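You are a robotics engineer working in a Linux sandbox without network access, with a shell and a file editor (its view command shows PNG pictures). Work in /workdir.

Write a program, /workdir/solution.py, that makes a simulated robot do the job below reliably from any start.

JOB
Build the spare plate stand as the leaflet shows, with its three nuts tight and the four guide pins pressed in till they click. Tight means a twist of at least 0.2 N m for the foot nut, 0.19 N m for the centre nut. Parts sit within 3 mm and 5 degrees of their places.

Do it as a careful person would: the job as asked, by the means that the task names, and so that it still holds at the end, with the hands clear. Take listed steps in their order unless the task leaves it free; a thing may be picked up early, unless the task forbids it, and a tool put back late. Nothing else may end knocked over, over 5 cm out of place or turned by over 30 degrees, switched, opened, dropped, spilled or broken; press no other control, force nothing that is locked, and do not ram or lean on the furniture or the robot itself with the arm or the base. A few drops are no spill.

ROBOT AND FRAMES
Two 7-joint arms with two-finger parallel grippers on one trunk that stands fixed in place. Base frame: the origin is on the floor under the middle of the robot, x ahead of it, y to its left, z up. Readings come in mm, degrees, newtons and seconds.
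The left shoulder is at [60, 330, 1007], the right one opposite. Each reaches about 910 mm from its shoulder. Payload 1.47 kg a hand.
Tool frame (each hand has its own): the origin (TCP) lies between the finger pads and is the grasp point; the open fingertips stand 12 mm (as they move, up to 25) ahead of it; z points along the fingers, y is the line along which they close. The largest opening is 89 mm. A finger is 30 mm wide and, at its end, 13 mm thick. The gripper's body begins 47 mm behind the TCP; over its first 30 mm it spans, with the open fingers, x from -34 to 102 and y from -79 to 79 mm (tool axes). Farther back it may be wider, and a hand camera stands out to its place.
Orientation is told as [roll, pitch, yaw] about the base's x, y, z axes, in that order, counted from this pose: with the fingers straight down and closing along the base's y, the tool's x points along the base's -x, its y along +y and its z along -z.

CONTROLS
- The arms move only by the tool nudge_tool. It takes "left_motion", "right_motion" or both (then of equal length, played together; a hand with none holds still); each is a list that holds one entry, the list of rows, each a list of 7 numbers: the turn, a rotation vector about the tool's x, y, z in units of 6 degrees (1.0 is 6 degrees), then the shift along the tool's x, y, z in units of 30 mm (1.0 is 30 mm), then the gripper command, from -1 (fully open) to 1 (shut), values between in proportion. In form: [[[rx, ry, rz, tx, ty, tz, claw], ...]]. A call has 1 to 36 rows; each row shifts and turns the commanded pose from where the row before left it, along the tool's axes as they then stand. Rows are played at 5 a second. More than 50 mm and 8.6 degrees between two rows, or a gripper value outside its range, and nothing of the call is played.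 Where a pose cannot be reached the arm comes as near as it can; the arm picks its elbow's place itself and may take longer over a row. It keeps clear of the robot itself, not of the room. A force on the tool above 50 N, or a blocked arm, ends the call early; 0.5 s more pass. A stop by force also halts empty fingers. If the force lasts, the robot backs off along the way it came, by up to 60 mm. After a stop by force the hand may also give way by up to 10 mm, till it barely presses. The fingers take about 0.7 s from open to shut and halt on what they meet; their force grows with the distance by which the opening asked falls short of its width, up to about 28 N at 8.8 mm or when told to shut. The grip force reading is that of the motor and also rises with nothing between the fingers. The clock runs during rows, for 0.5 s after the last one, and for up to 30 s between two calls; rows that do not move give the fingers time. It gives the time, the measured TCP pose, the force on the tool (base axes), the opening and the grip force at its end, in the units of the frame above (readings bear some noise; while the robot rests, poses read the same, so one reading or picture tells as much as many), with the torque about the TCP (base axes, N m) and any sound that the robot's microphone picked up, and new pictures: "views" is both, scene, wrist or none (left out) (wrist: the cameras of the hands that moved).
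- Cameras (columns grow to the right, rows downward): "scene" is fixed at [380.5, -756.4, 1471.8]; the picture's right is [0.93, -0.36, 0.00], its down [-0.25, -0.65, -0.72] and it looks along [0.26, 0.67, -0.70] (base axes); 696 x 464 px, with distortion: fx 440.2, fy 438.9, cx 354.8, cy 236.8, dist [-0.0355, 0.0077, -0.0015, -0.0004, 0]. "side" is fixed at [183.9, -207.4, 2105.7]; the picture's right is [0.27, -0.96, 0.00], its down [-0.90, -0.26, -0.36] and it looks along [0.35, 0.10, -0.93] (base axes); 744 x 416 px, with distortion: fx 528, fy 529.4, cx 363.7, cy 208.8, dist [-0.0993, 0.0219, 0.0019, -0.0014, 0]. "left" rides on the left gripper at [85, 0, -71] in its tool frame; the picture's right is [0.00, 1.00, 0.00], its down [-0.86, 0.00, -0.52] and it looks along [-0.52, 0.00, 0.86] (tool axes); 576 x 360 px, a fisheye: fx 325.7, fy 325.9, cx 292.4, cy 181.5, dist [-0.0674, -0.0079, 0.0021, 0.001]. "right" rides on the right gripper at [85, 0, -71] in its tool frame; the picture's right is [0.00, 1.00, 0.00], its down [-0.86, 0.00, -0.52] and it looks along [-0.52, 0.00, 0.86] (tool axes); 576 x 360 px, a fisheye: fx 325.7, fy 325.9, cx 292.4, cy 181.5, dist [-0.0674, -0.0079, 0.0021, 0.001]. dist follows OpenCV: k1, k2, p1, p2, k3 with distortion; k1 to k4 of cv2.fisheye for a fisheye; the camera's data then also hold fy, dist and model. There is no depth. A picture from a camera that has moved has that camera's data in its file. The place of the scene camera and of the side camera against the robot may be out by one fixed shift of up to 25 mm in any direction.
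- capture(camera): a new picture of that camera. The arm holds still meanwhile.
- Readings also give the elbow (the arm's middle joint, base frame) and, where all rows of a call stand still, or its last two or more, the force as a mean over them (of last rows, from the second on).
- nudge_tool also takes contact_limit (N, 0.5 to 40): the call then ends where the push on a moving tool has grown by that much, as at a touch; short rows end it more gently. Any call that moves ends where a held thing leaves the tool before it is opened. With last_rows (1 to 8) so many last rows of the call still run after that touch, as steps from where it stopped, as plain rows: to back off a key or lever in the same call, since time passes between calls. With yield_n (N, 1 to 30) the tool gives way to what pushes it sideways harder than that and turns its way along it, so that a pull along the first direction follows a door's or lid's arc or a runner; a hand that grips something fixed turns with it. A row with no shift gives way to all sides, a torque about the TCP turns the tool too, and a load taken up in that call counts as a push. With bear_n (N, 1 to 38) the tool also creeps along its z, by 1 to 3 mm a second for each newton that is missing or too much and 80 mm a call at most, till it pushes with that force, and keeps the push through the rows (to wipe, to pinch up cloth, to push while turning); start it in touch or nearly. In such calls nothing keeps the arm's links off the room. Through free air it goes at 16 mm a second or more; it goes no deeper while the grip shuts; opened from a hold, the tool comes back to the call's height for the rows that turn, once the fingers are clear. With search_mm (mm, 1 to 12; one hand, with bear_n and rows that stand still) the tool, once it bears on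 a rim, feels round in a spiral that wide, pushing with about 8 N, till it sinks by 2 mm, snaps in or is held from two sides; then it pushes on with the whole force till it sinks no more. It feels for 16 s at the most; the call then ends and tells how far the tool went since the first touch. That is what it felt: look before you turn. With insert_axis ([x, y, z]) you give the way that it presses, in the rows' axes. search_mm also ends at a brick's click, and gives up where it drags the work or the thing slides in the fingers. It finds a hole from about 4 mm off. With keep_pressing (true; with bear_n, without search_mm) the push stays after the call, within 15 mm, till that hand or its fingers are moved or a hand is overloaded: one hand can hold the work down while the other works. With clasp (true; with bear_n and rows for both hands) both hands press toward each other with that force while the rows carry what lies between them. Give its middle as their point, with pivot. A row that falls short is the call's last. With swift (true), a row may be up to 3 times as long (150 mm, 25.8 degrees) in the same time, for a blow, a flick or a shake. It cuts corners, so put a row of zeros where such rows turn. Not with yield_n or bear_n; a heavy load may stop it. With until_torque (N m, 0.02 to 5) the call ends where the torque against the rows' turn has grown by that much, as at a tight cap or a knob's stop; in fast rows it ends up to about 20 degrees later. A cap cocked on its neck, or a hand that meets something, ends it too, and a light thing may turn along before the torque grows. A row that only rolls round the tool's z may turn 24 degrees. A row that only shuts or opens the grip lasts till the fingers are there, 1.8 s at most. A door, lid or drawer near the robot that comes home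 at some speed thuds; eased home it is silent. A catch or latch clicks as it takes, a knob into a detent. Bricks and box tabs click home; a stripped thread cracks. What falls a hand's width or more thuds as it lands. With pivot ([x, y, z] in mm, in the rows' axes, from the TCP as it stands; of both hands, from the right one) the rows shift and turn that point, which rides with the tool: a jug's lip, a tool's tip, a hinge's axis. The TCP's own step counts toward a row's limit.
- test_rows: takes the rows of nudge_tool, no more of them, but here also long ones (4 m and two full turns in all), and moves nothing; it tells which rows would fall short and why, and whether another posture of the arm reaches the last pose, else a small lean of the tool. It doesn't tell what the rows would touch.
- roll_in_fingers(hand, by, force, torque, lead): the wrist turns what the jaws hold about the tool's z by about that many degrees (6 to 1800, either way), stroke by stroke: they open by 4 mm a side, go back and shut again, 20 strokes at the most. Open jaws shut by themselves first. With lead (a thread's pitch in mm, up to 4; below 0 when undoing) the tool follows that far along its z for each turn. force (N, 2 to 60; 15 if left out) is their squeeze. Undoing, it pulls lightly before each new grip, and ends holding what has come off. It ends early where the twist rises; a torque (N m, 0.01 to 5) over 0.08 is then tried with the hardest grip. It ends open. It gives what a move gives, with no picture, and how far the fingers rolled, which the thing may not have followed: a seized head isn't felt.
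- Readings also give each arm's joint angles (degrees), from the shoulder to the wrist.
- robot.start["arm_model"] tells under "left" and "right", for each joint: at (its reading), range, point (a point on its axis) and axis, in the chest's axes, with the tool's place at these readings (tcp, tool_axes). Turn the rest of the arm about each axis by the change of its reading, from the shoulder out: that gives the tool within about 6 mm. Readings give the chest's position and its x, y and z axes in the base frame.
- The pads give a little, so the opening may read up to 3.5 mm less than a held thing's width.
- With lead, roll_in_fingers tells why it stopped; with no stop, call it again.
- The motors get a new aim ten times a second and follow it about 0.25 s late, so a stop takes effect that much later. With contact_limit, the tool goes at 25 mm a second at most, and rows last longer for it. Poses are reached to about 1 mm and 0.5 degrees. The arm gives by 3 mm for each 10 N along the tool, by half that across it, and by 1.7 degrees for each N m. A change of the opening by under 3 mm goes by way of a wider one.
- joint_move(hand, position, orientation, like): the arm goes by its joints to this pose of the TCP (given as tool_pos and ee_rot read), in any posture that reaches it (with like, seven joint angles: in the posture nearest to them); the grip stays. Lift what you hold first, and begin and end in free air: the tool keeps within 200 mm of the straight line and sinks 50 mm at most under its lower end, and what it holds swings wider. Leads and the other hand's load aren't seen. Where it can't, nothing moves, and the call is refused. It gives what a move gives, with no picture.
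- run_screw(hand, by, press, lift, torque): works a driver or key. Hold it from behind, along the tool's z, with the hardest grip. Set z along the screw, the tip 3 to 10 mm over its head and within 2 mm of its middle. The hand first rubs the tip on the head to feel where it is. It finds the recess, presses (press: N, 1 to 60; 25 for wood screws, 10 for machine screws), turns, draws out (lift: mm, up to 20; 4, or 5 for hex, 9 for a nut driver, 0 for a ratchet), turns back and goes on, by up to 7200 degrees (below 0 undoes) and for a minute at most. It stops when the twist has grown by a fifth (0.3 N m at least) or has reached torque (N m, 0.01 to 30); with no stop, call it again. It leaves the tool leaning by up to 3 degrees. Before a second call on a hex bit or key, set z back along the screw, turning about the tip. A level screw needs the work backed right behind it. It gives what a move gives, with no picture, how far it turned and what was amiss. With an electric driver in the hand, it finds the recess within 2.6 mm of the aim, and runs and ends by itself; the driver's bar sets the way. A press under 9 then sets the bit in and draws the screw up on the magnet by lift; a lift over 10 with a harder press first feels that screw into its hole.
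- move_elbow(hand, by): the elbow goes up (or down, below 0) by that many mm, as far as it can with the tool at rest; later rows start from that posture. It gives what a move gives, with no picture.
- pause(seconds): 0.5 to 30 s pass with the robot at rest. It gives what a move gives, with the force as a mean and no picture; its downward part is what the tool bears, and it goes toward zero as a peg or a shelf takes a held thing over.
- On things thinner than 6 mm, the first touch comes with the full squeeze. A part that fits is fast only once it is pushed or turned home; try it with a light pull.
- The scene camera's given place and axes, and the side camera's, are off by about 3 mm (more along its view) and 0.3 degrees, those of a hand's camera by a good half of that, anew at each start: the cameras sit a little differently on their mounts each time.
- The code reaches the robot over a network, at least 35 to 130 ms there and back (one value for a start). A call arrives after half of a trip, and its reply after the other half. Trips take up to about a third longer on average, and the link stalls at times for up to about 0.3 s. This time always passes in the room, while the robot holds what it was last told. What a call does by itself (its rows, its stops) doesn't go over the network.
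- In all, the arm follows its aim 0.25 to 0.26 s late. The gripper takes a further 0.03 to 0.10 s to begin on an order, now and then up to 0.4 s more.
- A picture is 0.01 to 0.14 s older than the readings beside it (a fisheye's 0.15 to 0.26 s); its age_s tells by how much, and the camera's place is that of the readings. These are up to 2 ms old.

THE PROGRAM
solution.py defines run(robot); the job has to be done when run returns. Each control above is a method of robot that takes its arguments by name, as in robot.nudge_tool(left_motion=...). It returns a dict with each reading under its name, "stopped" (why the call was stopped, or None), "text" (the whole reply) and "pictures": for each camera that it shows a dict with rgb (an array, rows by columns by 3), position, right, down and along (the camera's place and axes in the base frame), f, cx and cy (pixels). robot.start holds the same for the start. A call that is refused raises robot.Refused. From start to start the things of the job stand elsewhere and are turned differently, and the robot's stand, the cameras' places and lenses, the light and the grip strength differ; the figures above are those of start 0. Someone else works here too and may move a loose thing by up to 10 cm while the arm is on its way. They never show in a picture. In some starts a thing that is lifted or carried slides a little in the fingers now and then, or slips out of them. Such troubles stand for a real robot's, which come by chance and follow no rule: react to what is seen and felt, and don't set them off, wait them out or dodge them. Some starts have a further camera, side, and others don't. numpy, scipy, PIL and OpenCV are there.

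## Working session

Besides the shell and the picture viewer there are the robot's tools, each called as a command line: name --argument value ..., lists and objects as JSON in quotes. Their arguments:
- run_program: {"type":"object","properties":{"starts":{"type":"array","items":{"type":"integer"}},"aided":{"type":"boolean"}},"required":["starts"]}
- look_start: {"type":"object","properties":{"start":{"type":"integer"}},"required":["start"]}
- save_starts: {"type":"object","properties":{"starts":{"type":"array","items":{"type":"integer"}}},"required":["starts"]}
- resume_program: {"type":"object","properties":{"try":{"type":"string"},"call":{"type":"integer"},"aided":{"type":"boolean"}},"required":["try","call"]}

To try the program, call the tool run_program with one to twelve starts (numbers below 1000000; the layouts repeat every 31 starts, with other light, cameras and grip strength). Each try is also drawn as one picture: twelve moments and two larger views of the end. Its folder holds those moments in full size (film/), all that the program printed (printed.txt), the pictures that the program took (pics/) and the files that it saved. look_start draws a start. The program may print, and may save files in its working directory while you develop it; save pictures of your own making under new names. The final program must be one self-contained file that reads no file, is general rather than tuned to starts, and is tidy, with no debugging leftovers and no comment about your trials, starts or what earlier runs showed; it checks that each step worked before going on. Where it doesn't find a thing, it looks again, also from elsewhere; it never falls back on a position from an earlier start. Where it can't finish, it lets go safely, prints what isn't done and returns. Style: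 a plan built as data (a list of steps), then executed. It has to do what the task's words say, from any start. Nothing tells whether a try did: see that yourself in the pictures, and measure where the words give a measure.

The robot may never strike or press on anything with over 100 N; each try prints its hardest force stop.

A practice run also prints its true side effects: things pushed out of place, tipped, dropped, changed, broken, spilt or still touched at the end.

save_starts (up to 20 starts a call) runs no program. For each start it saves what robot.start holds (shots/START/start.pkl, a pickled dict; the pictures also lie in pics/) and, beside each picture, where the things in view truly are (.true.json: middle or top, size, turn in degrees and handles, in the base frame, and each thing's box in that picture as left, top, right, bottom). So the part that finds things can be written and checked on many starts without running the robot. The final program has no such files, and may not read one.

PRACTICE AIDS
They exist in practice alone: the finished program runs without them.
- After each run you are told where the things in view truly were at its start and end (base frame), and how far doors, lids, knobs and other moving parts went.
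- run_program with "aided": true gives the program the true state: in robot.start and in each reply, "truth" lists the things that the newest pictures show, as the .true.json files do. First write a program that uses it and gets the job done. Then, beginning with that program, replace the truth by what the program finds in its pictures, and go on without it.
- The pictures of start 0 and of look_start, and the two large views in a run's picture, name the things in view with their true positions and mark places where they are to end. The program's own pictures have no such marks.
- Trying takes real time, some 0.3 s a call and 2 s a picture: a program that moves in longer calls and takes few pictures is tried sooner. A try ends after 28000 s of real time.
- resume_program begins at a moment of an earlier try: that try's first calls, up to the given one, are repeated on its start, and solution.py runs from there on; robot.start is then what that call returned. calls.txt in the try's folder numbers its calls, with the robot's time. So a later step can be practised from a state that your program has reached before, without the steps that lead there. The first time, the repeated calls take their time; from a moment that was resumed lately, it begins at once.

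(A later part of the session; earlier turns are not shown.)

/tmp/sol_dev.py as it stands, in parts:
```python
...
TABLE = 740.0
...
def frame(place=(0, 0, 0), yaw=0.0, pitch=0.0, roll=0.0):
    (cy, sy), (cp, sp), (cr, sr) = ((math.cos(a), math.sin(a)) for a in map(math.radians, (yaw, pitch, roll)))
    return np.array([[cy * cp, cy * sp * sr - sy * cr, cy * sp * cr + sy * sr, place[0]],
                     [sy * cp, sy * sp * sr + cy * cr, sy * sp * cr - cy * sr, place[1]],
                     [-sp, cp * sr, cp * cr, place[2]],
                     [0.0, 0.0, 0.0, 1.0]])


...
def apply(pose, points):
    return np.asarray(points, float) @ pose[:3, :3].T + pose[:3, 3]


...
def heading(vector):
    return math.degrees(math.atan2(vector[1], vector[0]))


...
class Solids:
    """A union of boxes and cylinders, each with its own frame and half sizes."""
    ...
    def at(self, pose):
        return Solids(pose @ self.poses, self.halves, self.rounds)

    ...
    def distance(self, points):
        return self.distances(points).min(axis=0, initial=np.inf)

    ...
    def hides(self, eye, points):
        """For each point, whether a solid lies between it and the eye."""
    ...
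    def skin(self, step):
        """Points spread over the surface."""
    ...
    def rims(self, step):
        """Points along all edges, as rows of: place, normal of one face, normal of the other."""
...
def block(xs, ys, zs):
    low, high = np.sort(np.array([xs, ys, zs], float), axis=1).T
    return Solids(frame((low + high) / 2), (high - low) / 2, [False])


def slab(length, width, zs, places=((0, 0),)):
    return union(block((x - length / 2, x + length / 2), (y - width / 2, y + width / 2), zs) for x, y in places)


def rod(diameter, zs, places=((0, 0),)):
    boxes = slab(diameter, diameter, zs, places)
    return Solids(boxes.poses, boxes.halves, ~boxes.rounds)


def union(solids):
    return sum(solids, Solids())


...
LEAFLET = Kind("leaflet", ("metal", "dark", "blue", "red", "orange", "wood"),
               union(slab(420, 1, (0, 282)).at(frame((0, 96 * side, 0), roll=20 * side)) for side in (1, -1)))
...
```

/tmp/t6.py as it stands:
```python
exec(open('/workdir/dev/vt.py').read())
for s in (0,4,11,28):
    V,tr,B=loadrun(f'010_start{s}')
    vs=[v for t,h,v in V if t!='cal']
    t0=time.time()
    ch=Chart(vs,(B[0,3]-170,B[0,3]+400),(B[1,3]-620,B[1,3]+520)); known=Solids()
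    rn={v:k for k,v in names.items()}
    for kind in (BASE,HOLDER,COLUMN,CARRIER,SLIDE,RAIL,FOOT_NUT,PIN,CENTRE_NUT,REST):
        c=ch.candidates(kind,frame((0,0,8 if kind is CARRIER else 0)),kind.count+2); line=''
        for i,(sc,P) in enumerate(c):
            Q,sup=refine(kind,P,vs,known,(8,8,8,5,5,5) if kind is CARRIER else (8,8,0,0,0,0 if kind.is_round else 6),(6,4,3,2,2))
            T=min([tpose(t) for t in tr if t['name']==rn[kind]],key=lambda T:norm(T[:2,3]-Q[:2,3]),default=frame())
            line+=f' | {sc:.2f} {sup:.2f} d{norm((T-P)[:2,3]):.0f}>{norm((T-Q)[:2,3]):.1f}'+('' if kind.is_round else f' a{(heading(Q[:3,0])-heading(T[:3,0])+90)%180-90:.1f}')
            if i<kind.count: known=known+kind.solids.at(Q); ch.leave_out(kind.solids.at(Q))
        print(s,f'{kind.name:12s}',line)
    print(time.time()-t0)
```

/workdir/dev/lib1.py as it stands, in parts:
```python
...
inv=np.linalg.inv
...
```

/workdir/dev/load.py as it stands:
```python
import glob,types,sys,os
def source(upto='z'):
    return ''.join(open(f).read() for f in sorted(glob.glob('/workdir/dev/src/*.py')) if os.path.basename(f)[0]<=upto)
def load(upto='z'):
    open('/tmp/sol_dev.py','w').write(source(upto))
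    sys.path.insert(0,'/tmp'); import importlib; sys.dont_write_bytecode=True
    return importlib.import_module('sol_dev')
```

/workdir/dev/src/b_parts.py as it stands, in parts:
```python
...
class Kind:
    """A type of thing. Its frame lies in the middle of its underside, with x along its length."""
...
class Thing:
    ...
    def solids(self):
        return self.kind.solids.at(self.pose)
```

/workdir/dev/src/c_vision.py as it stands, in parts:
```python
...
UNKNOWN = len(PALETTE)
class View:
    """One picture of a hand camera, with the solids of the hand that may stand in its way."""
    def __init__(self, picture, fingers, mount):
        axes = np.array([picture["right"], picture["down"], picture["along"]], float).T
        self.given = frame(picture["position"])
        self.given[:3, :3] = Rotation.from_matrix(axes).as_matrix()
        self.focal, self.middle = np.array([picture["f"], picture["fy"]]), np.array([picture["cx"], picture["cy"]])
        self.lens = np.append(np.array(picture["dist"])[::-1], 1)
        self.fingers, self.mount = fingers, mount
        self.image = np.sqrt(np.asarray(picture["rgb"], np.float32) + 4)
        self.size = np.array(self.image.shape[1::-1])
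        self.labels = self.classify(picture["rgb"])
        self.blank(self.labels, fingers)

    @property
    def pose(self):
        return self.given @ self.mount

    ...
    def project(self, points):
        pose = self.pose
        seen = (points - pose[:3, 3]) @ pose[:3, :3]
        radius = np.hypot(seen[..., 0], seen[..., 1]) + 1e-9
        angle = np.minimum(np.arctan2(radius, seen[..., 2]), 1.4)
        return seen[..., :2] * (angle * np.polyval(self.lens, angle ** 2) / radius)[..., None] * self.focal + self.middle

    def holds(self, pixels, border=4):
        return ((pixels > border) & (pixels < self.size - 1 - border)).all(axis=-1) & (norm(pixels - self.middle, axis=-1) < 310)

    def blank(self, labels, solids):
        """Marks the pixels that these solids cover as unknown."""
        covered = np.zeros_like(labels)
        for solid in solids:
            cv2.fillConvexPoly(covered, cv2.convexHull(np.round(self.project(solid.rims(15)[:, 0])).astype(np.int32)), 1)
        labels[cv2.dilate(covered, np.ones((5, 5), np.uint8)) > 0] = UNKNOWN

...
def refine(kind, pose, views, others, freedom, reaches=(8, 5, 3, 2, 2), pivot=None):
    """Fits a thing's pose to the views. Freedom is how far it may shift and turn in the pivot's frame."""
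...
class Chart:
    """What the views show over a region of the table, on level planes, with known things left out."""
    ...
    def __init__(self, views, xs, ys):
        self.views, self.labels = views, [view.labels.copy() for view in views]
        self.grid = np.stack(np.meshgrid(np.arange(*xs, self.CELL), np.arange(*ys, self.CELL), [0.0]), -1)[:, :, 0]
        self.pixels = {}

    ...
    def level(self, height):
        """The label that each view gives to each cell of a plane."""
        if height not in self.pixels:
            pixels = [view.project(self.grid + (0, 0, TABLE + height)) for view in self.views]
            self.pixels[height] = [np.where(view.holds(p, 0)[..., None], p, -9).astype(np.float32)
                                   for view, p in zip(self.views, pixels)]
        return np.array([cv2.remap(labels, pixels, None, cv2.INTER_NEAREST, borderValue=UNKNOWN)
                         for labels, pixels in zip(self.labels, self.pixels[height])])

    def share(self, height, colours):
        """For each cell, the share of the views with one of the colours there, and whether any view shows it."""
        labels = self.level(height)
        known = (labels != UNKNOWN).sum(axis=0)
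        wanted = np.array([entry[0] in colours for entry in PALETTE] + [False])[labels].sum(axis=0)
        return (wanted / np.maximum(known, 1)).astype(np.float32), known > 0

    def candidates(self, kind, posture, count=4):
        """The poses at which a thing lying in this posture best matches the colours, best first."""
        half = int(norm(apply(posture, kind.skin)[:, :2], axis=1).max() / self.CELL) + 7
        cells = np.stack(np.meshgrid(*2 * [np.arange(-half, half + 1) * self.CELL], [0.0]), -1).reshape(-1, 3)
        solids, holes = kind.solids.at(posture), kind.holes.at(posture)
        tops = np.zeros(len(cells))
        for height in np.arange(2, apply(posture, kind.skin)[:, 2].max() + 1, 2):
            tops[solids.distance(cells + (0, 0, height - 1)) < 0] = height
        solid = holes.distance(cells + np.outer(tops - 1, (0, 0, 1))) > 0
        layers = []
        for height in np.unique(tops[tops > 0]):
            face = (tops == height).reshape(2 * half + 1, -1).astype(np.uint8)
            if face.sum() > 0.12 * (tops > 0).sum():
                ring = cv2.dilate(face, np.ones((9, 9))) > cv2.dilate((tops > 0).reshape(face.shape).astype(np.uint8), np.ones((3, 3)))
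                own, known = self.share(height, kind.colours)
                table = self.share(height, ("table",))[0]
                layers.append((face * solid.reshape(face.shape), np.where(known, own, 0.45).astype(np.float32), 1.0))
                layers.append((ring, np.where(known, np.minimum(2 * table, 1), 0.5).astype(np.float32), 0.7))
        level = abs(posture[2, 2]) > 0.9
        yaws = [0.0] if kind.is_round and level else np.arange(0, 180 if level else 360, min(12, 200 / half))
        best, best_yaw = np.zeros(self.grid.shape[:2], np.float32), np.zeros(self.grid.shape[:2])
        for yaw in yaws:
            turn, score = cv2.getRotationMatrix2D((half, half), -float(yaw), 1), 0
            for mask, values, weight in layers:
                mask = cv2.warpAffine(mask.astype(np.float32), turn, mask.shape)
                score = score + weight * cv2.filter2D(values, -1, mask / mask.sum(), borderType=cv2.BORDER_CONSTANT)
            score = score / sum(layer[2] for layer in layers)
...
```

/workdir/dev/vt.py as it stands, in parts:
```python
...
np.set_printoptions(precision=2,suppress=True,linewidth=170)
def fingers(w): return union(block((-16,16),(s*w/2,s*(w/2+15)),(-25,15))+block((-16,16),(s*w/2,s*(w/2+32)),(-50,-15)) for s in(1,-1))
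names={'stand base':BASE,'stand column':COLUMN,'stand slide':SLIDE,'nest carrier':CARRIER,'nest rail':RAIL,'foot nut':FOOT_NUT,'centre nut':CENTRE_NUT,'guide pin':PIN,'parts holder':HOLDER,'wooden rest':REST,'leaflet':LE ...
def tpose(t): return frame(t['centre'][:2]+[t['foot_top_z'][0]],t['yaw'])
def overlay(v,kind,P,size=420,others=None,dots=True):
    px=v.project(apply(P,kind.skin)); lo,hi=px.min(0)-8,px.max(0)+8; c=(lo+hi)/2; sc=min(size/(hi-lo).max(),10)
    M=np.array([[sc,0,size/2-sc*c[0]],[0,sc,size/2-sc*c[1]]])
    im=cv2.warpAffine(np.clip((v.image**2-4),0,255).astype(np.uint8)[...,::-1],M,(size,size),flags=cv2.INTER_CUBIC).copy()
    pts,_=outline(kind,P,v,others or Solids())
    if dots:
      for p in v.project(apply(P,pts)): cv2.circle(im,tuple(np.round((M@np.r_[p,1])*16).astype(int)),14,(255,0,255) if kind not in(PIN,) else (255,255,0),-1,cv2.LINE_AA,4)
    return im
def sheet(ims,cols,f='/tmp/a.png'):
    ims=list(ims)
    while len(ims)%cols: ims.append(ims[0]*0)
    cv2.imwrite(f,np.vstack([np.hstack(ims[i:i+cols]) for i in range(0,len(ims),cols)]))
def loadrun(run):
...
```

```bash
cd /workdir; python3 - <<'E'
p='dev/src/c_vision.py'; s=open(p).read()
old=s[s.index("        half = int(norm(apply(posture"):s.index("        level = abs(posture")]
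new='''        skin, solids, holes = apply(posture, kind.skin), kind.solids.at(posture), kind.holes.at(posture)
        half = int(norm(skin[:, :2], axis=1).max() / self.CELL) + 7
        cells = np.stack(np.meshgrid(*2 * [np.arange(-half, half + 1) * self.CELL], [0.0]), -1).reshape(-1, 3)
        tops = np.zeros(len(cells))
        for height in np.arange(2, skin[:, 2].max() + 1, 2):
            tops[solids.distance(cells + (0, 0, height - 1)) < 0] = height
        filled = (holes.distance(cells + np.outer(tops - 1, (0, 0, 1))) > 0).reshape(2 * half + 1, -1)
        tops, layers = tops.reshape(filled.shape), []
        for height in np.unique(tops[tops > 0]):
            face, above = np.uint8(tops == height), np.uint8(tops >= height)
            if face.sum() > 0.12 * (tops > 0).sum():
                own, known = self.share(height, kind.colours)
                table = np.minimum(2 * self.share(height, ("table",))[0], 1)
                ring = cv2.dilate(face, np.ones((9, 9))) > cv2.dilate(above, np.ones((3, 3)))
                layers += [(face * filled, np.where(known, own, 0.45), 1.0), (ring, np.where(known, table, 0.5), 0.7)]
'''
s=s.replace(old,new)
s=s.replace('''            pixels = [view.project(self.grid + (0, 0, TABLE + height)) for view in self.views]
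            self.pixels[height] = [np.where(view.holds(p, 0)[..., None], p, -9).astype(np.float32)
                                   for view, p in zip(self.views, pixels)]
        return np.array([cv2.remap(labels, pixels, None, cv2.INTER_NEAREST, borderValue=UNKNOWN)
''','''            sparse = cv2.resize(self.grid, None, fx=0.25, fy=0.25) + (0, 0, TABLE + height)
            self.pixels[height] = [cv2.resize(view.project(sparse).astype(np.float32), None, fx=4, fy=4) for view in self.views]
        return np.array([cv2.remap(labels, pixels, None, cv2.INTER_NEAREST, borderValue=UNKNOWN)
''')
s=s.replace('''        self.grid = np.stack(np.meshgrid(np.arange(*xs, self.CELL), np.arange(*ys, self.CELL), [0.0]), -1)[:, :, 0]
''','''        xs, ys = (low + self.CELL * np.arange(4 * int((high - low) / self.CELL / 4)) for low, high in (xs, ys))
        self.grid = np.stack(np.meshgrid(xs, ys, [0.0]), -1)[:, :, 0]
''')
s=s.replace('''        self.blank(self.labels, fingers)
''','''        self.labels[~self.holds(np.indices(self.size).T, 0)] = UNKNOWN
        self.blank(self.labels, fingers)
''')
open(p,'w').write(s)
E
cat > /tmp/t7.py <<'E'
exec(open('/workdir/dev/vt.py').read())
ims=[]
FOOT=Kind('f',LEAFLET.colours,slab(420,193,(0,2)))
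for s in (0,4,11,28):
    V,tr,B=loadrun(f'010_start{s}')
    vs=[v for t,h,v in V if t!='cal']
    t=[t for t in tr if t['name']=='leaflet']; 
    ch=Chart(vs,(B[0,3]-170,B[0,3]+480),(B[1,3]-620,B[1,3]+520))
    c=ch.candidates(FOOT,frame(),3); print([(round(sc,2),P[:2,3],heading(P[:3,0])) for sc,P in c],[(x['centre'],x['yaw']) for x in t])
    P,sup=refine(LEAFLET,c[0][1],vs,Solids(),(20,20,0,0,0,4)); print(P[:2,3],heading(P[:3,0]),sup)
    if s in(0,28):
      if t: P=tpose(t[0])
      ims+=[overlay(vs[i],LEAFLET,P,560) for i in (1,4,7)]
sheet(ims,3)
E
python3 /tmp/t7.py;  python3 /tmp/t6.py | grep -v -e rail -e pin -e base -e holder
```

```text
[(np.float32(0.85), array([ 835.96, -360.71]), 90.16393442622952), (np.float32(0.73), array([ 835.96, -212.71]), 90.16393442622952), (np.float32(0.71), array([ 561.96, -160.71]), 90.16393442622952)] [([834.0, -365.0, 873.0], -90.0)]
[ 835.13 -363.54] 89.89452989082122 0.6470588235294118
[(np.float32(0.84), array([ 883.53, -310.04]), 90.16393442622952), (np.float32(0.74), array([ 655.53, -118.04]), 88.52459016393443), (np.float32(0.72), array([ 883.53, -162.04]), 90.16393442622952)] [([884.0, -315.0, 873.0], -90.0)]
[ 884.6  -312.82] 89.89845863429197 0.633969118982743
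[(np.float32(0.86), array([ 736.88, -265.38]), 90.16393442622952), (np.float32(0.75), array([ 736.88, -117.38]), 90.16393442622952), (np.float32(0.74), array([504.88, -71.38]), 88.52459016393443)] [([734.0, -265.0, 873.0], -90.0)]
[ 735.4  -264.84] 90.06302546516245 0.5930047694753577
[(np.float32(0.85), array([ 774.16, -267.41]), 88.52459016393443), (np.float32(0.76), array([550.16, -67.41]), 91.80327868852459), (np.float32(0.72), array([ 774.16, -119.41]), 90.16393442622952)] [([773.0, -268.0, 873.0], -91.0)]
[ 773.83 -268.31] 88.81891364056597 0.531055900621118
0 column        | 0.88 0.90 d1>1.7 a-0.0 | 0.74 0.44 d261>263.4 a-49.2 | 0.67 0.48 d329>329.4 a41.1
0 carrier       | 0.90 0.86 d1>0.9 a0.3 | 0.72 0.26 d338>337.0 a20.0 | 0.67 0.28 d237>237.7 a-68.3
0 slide         | 0.91 0.82 d2>0.7 a0.5 | 0.65 0.11 d766>764.7 a17.6 | 0.64 0.34 d37>34.1 a0.9
0 foot nut      | 0.99 0.84 d1>1.1 | 0.97 0.91 d1>1.3 | 0.72 0.53 d265>266.4 | 0.69 0.51 d255>256.1
0 centre nut    | 0.96 0.86 d0>0.6 | 0.81 0.54 d368>367.9 | 0.80 0.57 d371>369.7
0 wooden rest   | 0.71 0.91 d1>0.6 a0.4 | 0.59 0.50 d112>112.5 a0.6 | 0.57 0.30 d81>82.9 a72.7
20.930222749710083
4 column        | 0.89 0.95 d2>1.4 a-0.3 | 0.74 0.45 d387>390.6 a88.0 | 0.67 0.31 d489>488.6 a34.0
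4 carrier       | 0.92 0.86 d3>2.4 a0.4 | 0.72 0.22 d268>268.5 a35.1 | 0.66 0.33 d194>195.7 a-53.3
4 slide         | 0.90 0.85 d1>1.0 a0.6 | 0.69 0.38 d35>32.2 a1.6 | 0.67 0.08 d797>796.0 a42.7
4 foot nut      | 0.98 0.90 d2>1.7 | 0.97 0.88 d2>2.1 | 0.73 0.50 d411>411.3 | 0.65 0.61 d424>419.4
4 centre nut    | 0.94 0.76 d2>2.0 | 0.83 0.53 d207>209.4 | 0.80 0.54 d229>231.3
4 wooden rest   | 0.73 0.91 d1>1.7 a0.3 | 0.58 0.40 d77>77.6 a89.3 | 0.56 0.46 d111>110.8 a0.7
23.90434455871582
11 column        | 0.90 0.91 d0>1.1 a0.5 | 0.72 0.46 d340>343.6 a88.0 | 0.69 0.31 d511>510.8 a-75.1
11 carrier       | 0.94 0.87 d1>0.2 a-0.1 | 0.73 0.27 d276>273.6 a4.3 | 0.68 0.35 d203>205.3 a-85.9
11 slide         | 0.95 0.75 d1>1.4 a0.6 | 0.67 0.36 d36>38.0 a-0.7 | 0.66 0.35 d34>32.6 a0.7
11 foot nut      | 0.98 0.89 d1>0.7 | 0.79 0.76 d1>1.0 | 0.76 0.55 d370>365.9 | 0.70 0.52 d354>348.9
11 centre nut    | 0.95 0.82 d2>1.8 | 0.83 0.50 d512>508.5 | 0.82 0.54 d512>505.7
11 wooden rest   | 0.75 0.87 d2>0.6 a0.0 | 0.60 0.58 d59>58.5 a-89.6 | 0.57 0.40 d111>113.6 a-5.7
27.5592041015625
28 column        | 0.89 0.91 d2>0.7 a0.0 | 0.74 0.43 d386>389.0 a85.6 | 0.69 0.47 d439>440.8 a-5.0
28 carrier       | 0.91 0.93 d4>0.6 a0.2 | 0.73 0.24 d229>226.8 a88.8 | 0.67 0.27 d126>126.2 a-1.5
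28 slide         | 0.93 0.80 d2>0.8 a0.7 | 0.70 0.33 d36>34.5 a0.3 | 0.64 0.41 d34>27.4 a0.9
28 foot nut      | 0.99 0.86 d0>0.5 | 0.99 0.96 d1>1.0 | 0.72 0.39 d277>277.9 | 0.71 0.52 d363>360.8
28 centre nut    | 0.97 0.83 d1>1.0 | 0.83 0.50 d462>456.6 | 0.82 0.47 d353>356.6
28 wooden rest   | 0.90 0.95 d0>0.3 a-0.1 | 0.61 0.43 d63>62.8 a-89.8 | 0.59 0.47 d59>59.0 a-89.2
26.005793809890747
```

View /tmp/a.png

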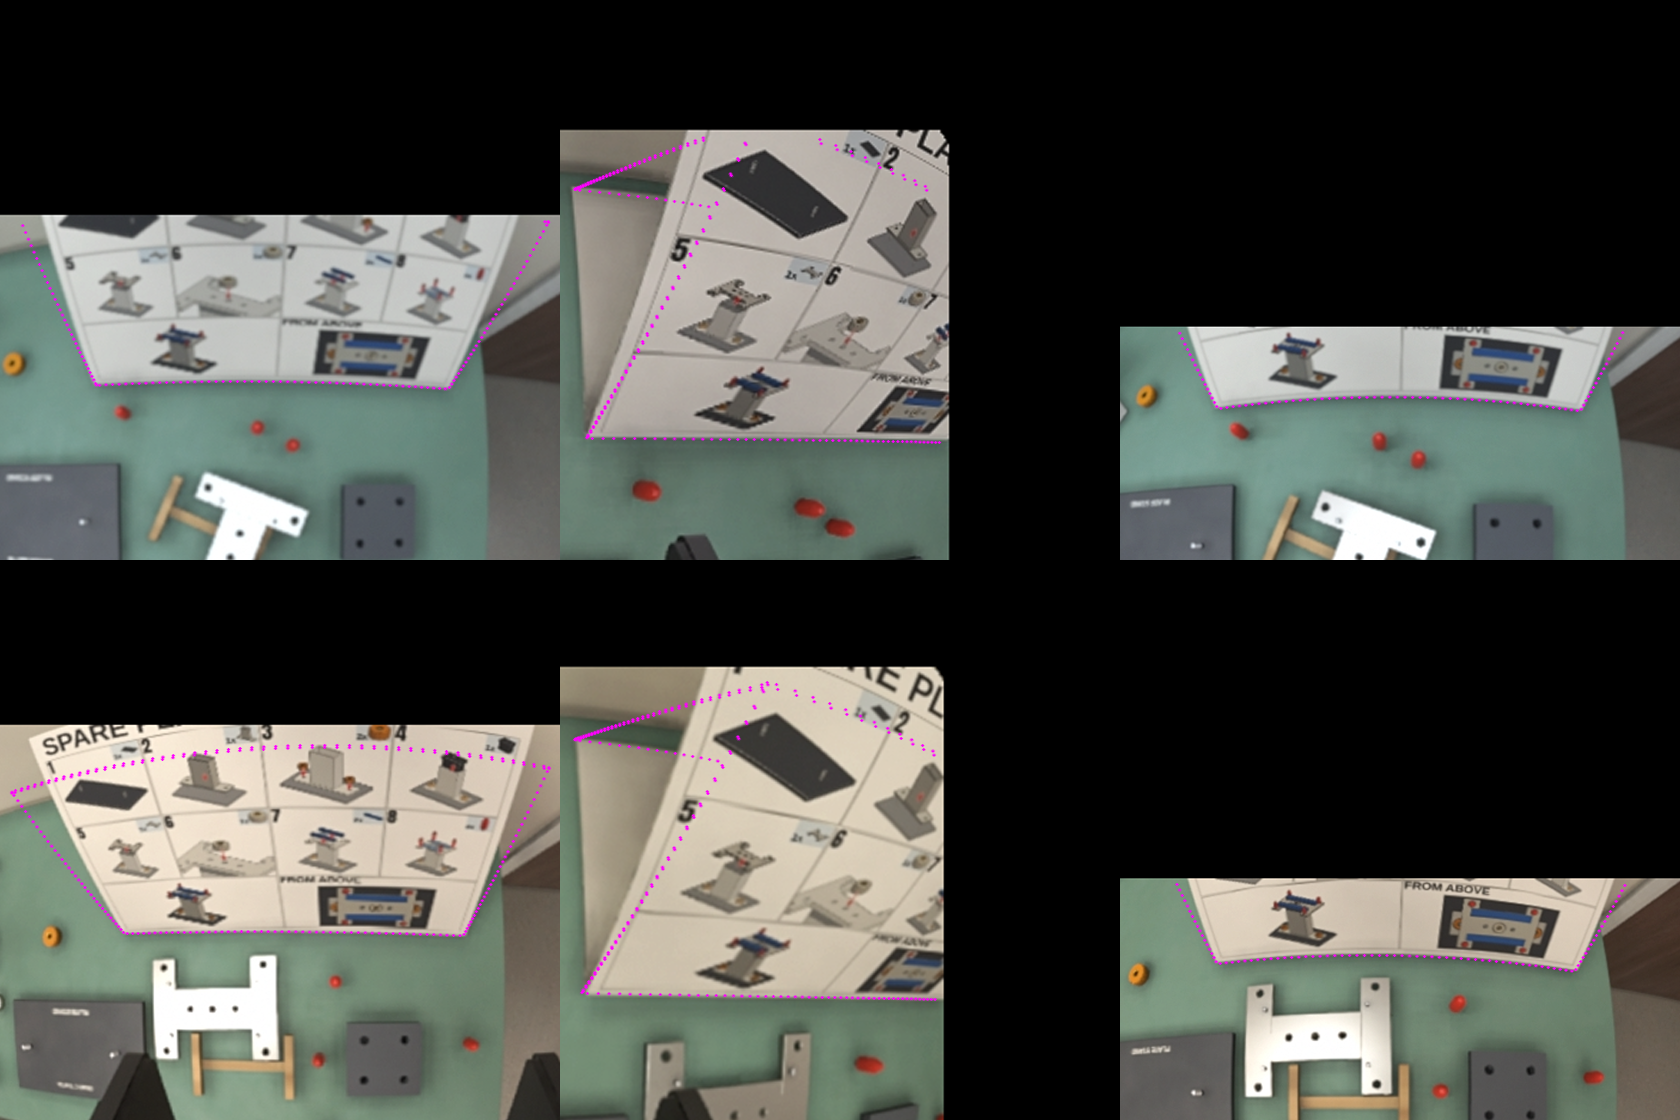

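```bash
cd /workdir; python3 - <<'E'
import pickle,numpy as np
st=pickle.load(open('shots/0/start.pkl','rb'))
print(st.keys())
for h in('left','right'):
    m=st['arm_model'][h]
    print([j['range'] for j in m['joints']] if 'joints' in m else m)
E
ls runs/004_start6/pics | grep png | tr '\n' ' '; cat dev/e2.py | head -40; ls runs/004_start6
```

```text
dict_keys(['stopped', 'text', 'time', 'left_tool_pos', 'left_ee_rot', 'left_ft_force', 'left_torque', 'left_gripper_width', 'left_finger_force', 'left_joint angles', 'left_elbow', 'right_tool_pos', 'right_ee_rot', 'right_ft_force', 'right_torque', 'right_gripper_width', 'right_finger_force', 'right_joint angles', 'right_elbow', 'chest position', 'chest axes', 'pictures', 'arm_model'])
{'at': [36.81, -22.89, -15.21, 119.74, -5.91, 82.47, -156.45], 'range': [[-175.0, 175.0], [-116.0, 118.0], [-175.0, 175.0], [-3.0, 181.0], [-175.0, 175.0], [-95.0, 178.0], [-175.0, 175.0]], 'point': [[60.0, 330.0, 0.0], [60.0, 330.0, 0.0], [-31.3, 398.3, 269.9], [14.4, 381.4, 289.6], [338.1, 249.1, 321.1], [338.1, 249.1, 321.1], [407.8, 218.8, 224.2]], 'axis': [[0.0, 0.0, -1.0], [0.5992, 0.8006, 0.0], [0.3115, -0.2331, -0.9212], [0.3846, 0.9174, -0.1021], [-0.909, 0.3957, 0.1311], [0.3991, 0.9169, 0.0], [0.0, 0.0, 1.0]], 'slides': [False, False, False, False, False, False, False], 'tcp': [407.8, 218.8, 74.4], 'tool_axes': [[-1.0, -0.0005, 0.0], [-0.0005, 1.0, 0.0], [0.0, 0.0, -1.0]]}
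{'at': [61.22, -21.45, -22.1, 117.77, -7.98, 82.31, -138.42], 'range': [[-175.0, 175.0], [-116.0, 118.0], [-175.0, 175.0], [-3.0, 181.0], [-175.0, 175.0], [-95.0, 178.0], [-175.0, 175.0]], 'point': [[60.0, -330.0, 0.0], [60.0, -330.0, 0.0], [8.4, -423.9, 272.7], [47.5, -393.7, 290.5], [316.2, -169.6, 320.7], [316.2, -169.6, 320.7], [373.0, -119.1, 223.7]], 'axis': [[0.0, 0.0, 1.0], [-0.8765, 0.4814, 0.0], [-0.176, -0.3205, 0.9308], [-0.6436, 0.7529, 0.1375], [0.7411, 0.6579, -0.1339], [-0.6639, 0.7478, 0.0], [0.0, 0.0, -1.0]], 'slides': [False, False, False, False, False, False, False], 'tcp': [373.0, -119.1, 73.9], 'tool_axes': [[-1.0, -0.0004, 0.0], [-0.0004, 1.0, 0.0], [0.0, 0.0, -1.0]]}
000_left.png 000_right.png 000_scene.png 000_side.png 034_right.png 040_right.png 046_right.png 052_right.png 058_right.png 064_right.png 073_left.png 074_scene.png 076_left.png 077_scene.png 079_left.png 082_left.png 083_scene.png def run(robot):
    g=Rig(robot)
    def show(tag,h='right'):
        r=g.last; print(tag,r['time'],r[h+'_tool_pos'],r[h+'_ee_rot'],r[h+'_ft_force'],r[h+'_gripper_width'],r[h+'_finger_force'],r[h+'_joint angles'],r['stopped'])
    def n(rows,h='right',**k):
        g.last=robot.nudge_tool(**{h+'_motion':[rows]},**k)
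    g.last=robot.joint_move(hand='right',position=[470,-450,950],orientation=[0,0,180],like=[-15,10,0,110,0,70,0]); show('jm'); print(g.last['text'])
    for i in range(3): n([[0,0,0,0,0,0,-1]]); show('zero')
    for i in range(2):
        n([[0,0,0,1,0,0,-1]]*3); show('+90'); g.last=robot.pause(seconds=1); show('pause')
    for i in range(2):
        n([[0,0,0,-1,0,0,-1]]*3); show('-90')
    for i in range(4):
        n([[0,0,0,0.01,0,0,-1]]); show('+.3')
    for i in range(4):
        n([[0,0,0,-0.01,0,0,-1]]); show('-.3')
    for i in range(3):
        n([[0,0,0,0,0.02,0,-1]]); show('y+.6')
    for i in range(3):
        n([[0,0,0,0,-0.02,0,-1]]); show('y-.6')
    print(robot.test_rows(right_motion=[[[0,0,0,15,0,0,-1]]]))
    print(robot.test_rows(right_motion=[[[0,0,0,1,0,0,-1]]]))
    g.go('right',(520,-480,790),ori(180))
    for c in (-1,-0.5,0,0.4,0.7,1):
        n([[0,0,0,0,0,0,c]]); show('claw%s'%c)
        g.snap('right','claw')
        n([[0,0,0,0,0,0.1,c]]*20,contact_limit=3); show('touch')
        if c==-1: print(g.last['text'])
        g.last=robot.pause(seconds=0.5); show('pause')
        g.claw['right']=c
        g.go('right',(520,-480,790),ori(180))
    g.go('right',(450,-300,1000),ori(180),claw=-1)
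    g.go('right',(450,-100,1000),ori(180))
    g.last=robot.joint_move(hand='left',position=[450,200,1120],orientation=[-90,0,0]); show('jm','left')
    g.snap('left','hand'); g.snap('scene','hand')
    g.go('right',(450,-100,1000),ori(270))
    g.snap('left','hand'); g.snap('scene','hand')
    g.go('right',(450,-100,1000),ori(180),claw=0.6)
    g.snap('left','hand')
    g.go('right',(450,-100,1000),ori(90))
calls.txt
film
film.png
log.pkl
pics
printed.txt
solution.py
```

```bash
cd /workdir; cat > dev/src/d_arm.py <<'E'


# ---------------------------------------------------------------- the arms

FINGERS_DOWN = np.diag([-1.0, 1.0, -1.0, 1.0])
OPEN = 89.0
CAMERA = np.array([85.0, 0.0, -71.0])
PALM = (block((-33, 36), (-53, 53), (-47, -150)) + block((-9, 9), (-86, 86), (-45, -90)) + block((-58, -33), (-18, 18), (-80, -117))
        + block((70, 110), (-16, 16), (-62, -99)) + block((36, 80), (-10, 10), (-85, -135)) + rod(84, (-150, -290)))
PALM_SKIN = PALM.skin(9)
UPPER_ARM, FOREARM, WRIST_BACK, WRIST_OFFSET = 297.7, 351.2, 247.0, 76.0


def tool(place, yaw=0.0, pitch=0.0, roll=0.0):
    return frame(place, yaw, pitch, roll) @ FINGERS_DOWN


def tool_angles(pose):
    """Yaw, pitch and roll of a tool pose."""
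    return Rotation.from_matrix((pose @ FINGERS_DOWN)[:3, :3]).as_euler("ZYX", degrees=True)


def fingertip(opening):
    """How far the fingertips stand ahead of the TCP."""
    return float(np.interp(opening, (0, 13, 26, 45, 67, 89), (24.3, 25.3, 25.0, 23.5, 19.5, 12.5)))


def fingers(opening):
    tip, inner = fingertip(opening), opening / 2
    return union(block((-half, half), (side * inner, side * (inner + thick)), zs) for side in (1, -1)
                 for half, thick, zs in ((15, 13, (tip, tip - 12)), (15, 19, (tip - 12, tip - 28)),
                                         (15, 25, (tip - 28, tip - 42)), (14, 32, (tip - 42, -50))))
E
cat > /tmp/t8.py <<'E'
UPTO='d'
src=open('/workdir/dev/vt.py').read().replace('def fingers','def fingers0'); exec(src)
import json
log=pickle.load(open('/workdir/runs/004_start6/log.pkl','rb')); print(len(log),[ (l[0],l[1]) for l in log])
ims=[]
for l in log:
    name,cam,r,last=l[:4]
    if cam=='scene': continue
    a=last['right_ee_rot']; T=tool(last['right_tool_pos'],a[2],a[1],a[0]); w=last['right_gripper_width']
    v=View(r['pictures'][cam],Solids(),np.eye(4)); im=cv2.resize((np.clip(v.image**2-4,0,255)**0.7*255**0.3).astype(np.uint8)[...,::-1],None,fx=1.5,fy=1.5).copy()
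    S=(fingers(w)+(PALM if cam=='left' else Solids())).at(T); pts=S.rims(3); P=pts[:,0]+0.3*(pts[:,1]+pts[:,2]); P=P[~S.hides(v.pose[:3,3],P)]
    for p in v.project(P)*1.5+0.25: cv2.circle(im,tuple(np.round(p).astype(int)),1,(255,0,255),-1)
    ims.append(im[:, 100:760] if cam=='right' else im[:,100:760])
sheet([ims[i] for i in (0,2,3,6,7,8)],3)
E
python3 /tmp/t8.py
```

```text
13 [('claw', 'right'), ('claw', 'right'), ('claw', 'right'), ('claw', 'right'), ('claw', 'right'), ('claw', 'right'), ('hand', 'left'), ('hand', 'scene'), ('hand', 'left'), ('hand', 'scene'), ('hand', 'left'), ('hand', 'left'), ('hand', 'scene')]Traceback (most recent call last):
  File "/tmp/t8.py", line 7, in <module>
    name,cam,r,last=l[:4]
    ^^^^^^^^^^^^^^^
ValueError: not enough values to unpack (expected 4, got 3)
```

View /tmp/a.png

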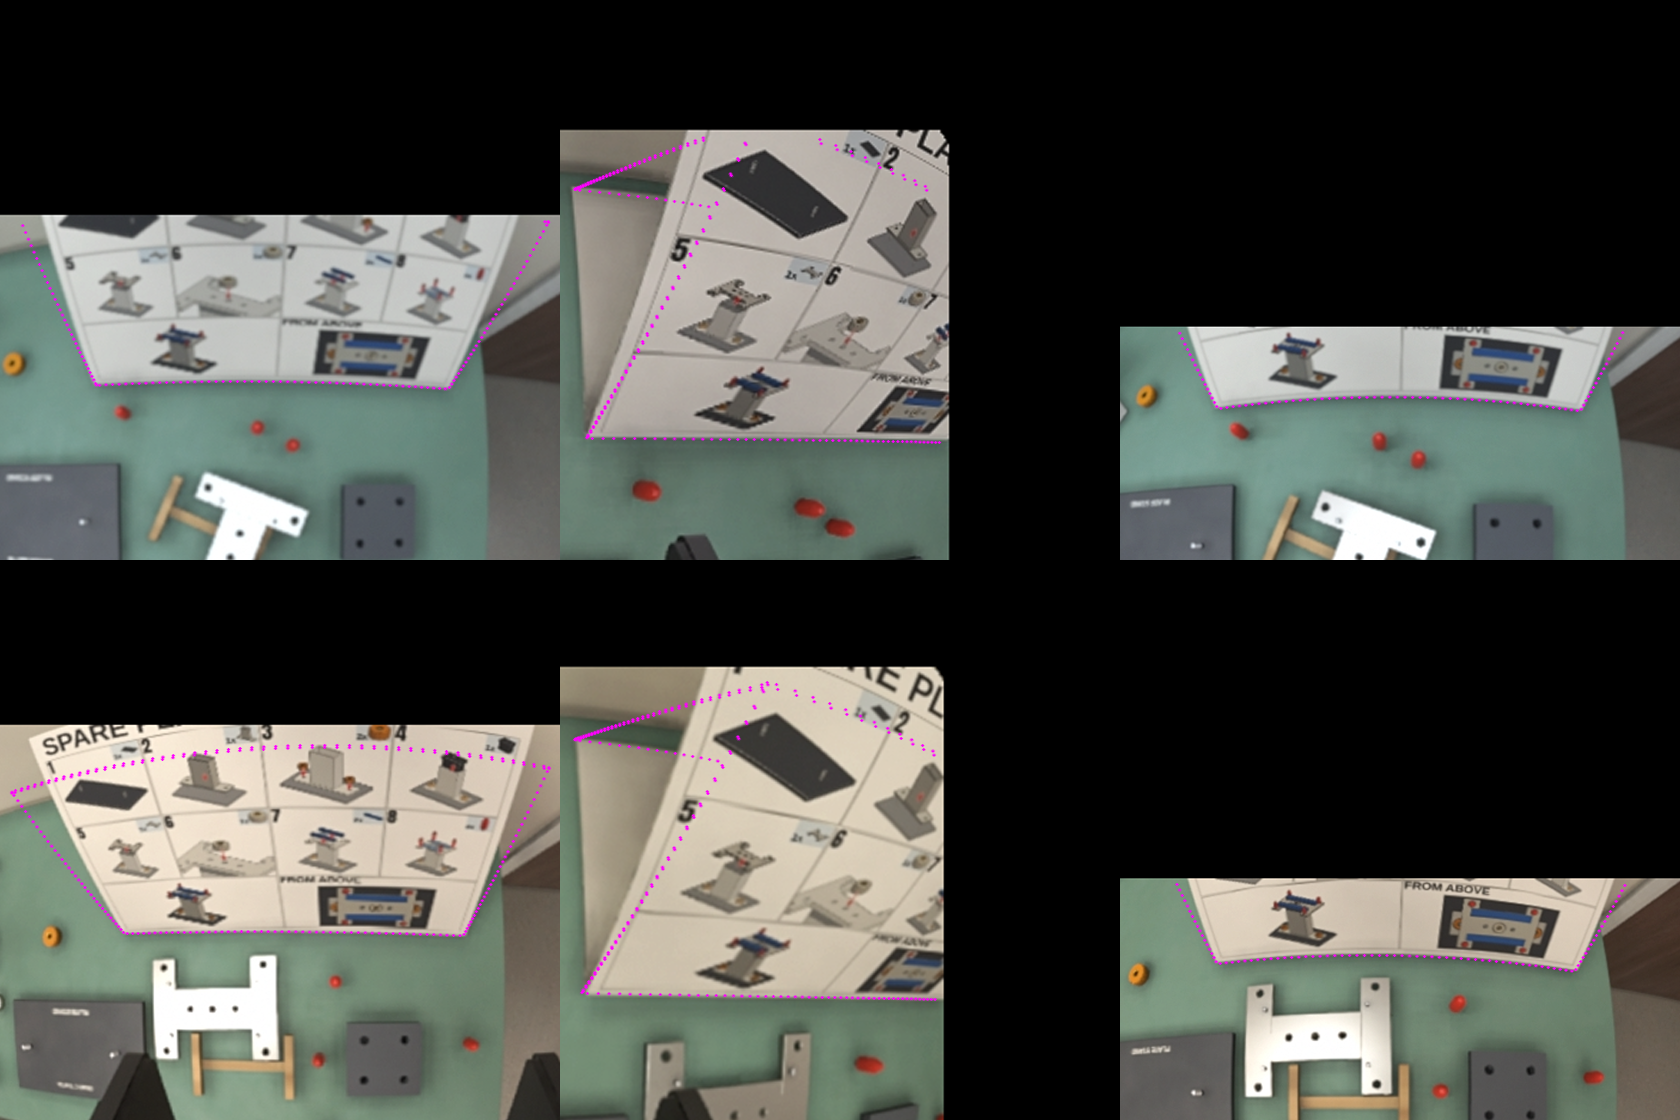

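```bash
cd /workdir; cat > /tmp/t8.py <<'E'
UPTO='d'
src=open('/workdir/dev/vt.py').read().replace('def fingers','def fingers0'); exec(src)
log=pickle.load(open('/workdir/runs/004_start6/log.pkl','rb'))
a=math.radians(31); N=np.eye(4); N[:3,:3]=np.array([[0,1,0],[-math.cos(a),0,-math.sin(a)],[-math.sin(a),0,math.cos(a)]]).T; N[:3,3]=CAMERA
ims=[]; L=[l for l in log if l[1]!='scene']
for i,w,yaw in ((0,88.7,0),(2,45,0),(3,26,0),(6,88.7,180),(7,88.7,270),(8,18,180)):
    name,cam,r=L[i]
    v=View(r['pictures'][cam],Solids(),np.eye(4)); T=v.given@inv(N) if cam=='right' else tool((450,-100,1000),yaw)
    im=cv2.resize((np.clip(v.image**2-4,0,255)**0.6*255**0.4).astype(np.uint8)[...,::-1],None,fx=2,fy=2).copy()
    S=(fingers(w)+(PALM if cam=='left' else Solids())).at(T); pts=S.rims(3); P=pts[:,0]+0.3*(pts[:,1]+pts[:,2]); P=P[~S.hides(v.pose[:3,3],P)]
    for p in v.project(P)*2+0.5: cv2.circle(im,tuple(np.round(p).astype(int)),1,(255,0,255),-1)
    c=int(v.project(T[:3,3])[0]*2); ims.append(im[:, 150:750] if cam=='right' else im[:,max(c-300,0):max(c-300,0)+600])
sheet(ims,3)
E
python3 /tmp/t8.py
```

```text
(no output)
```

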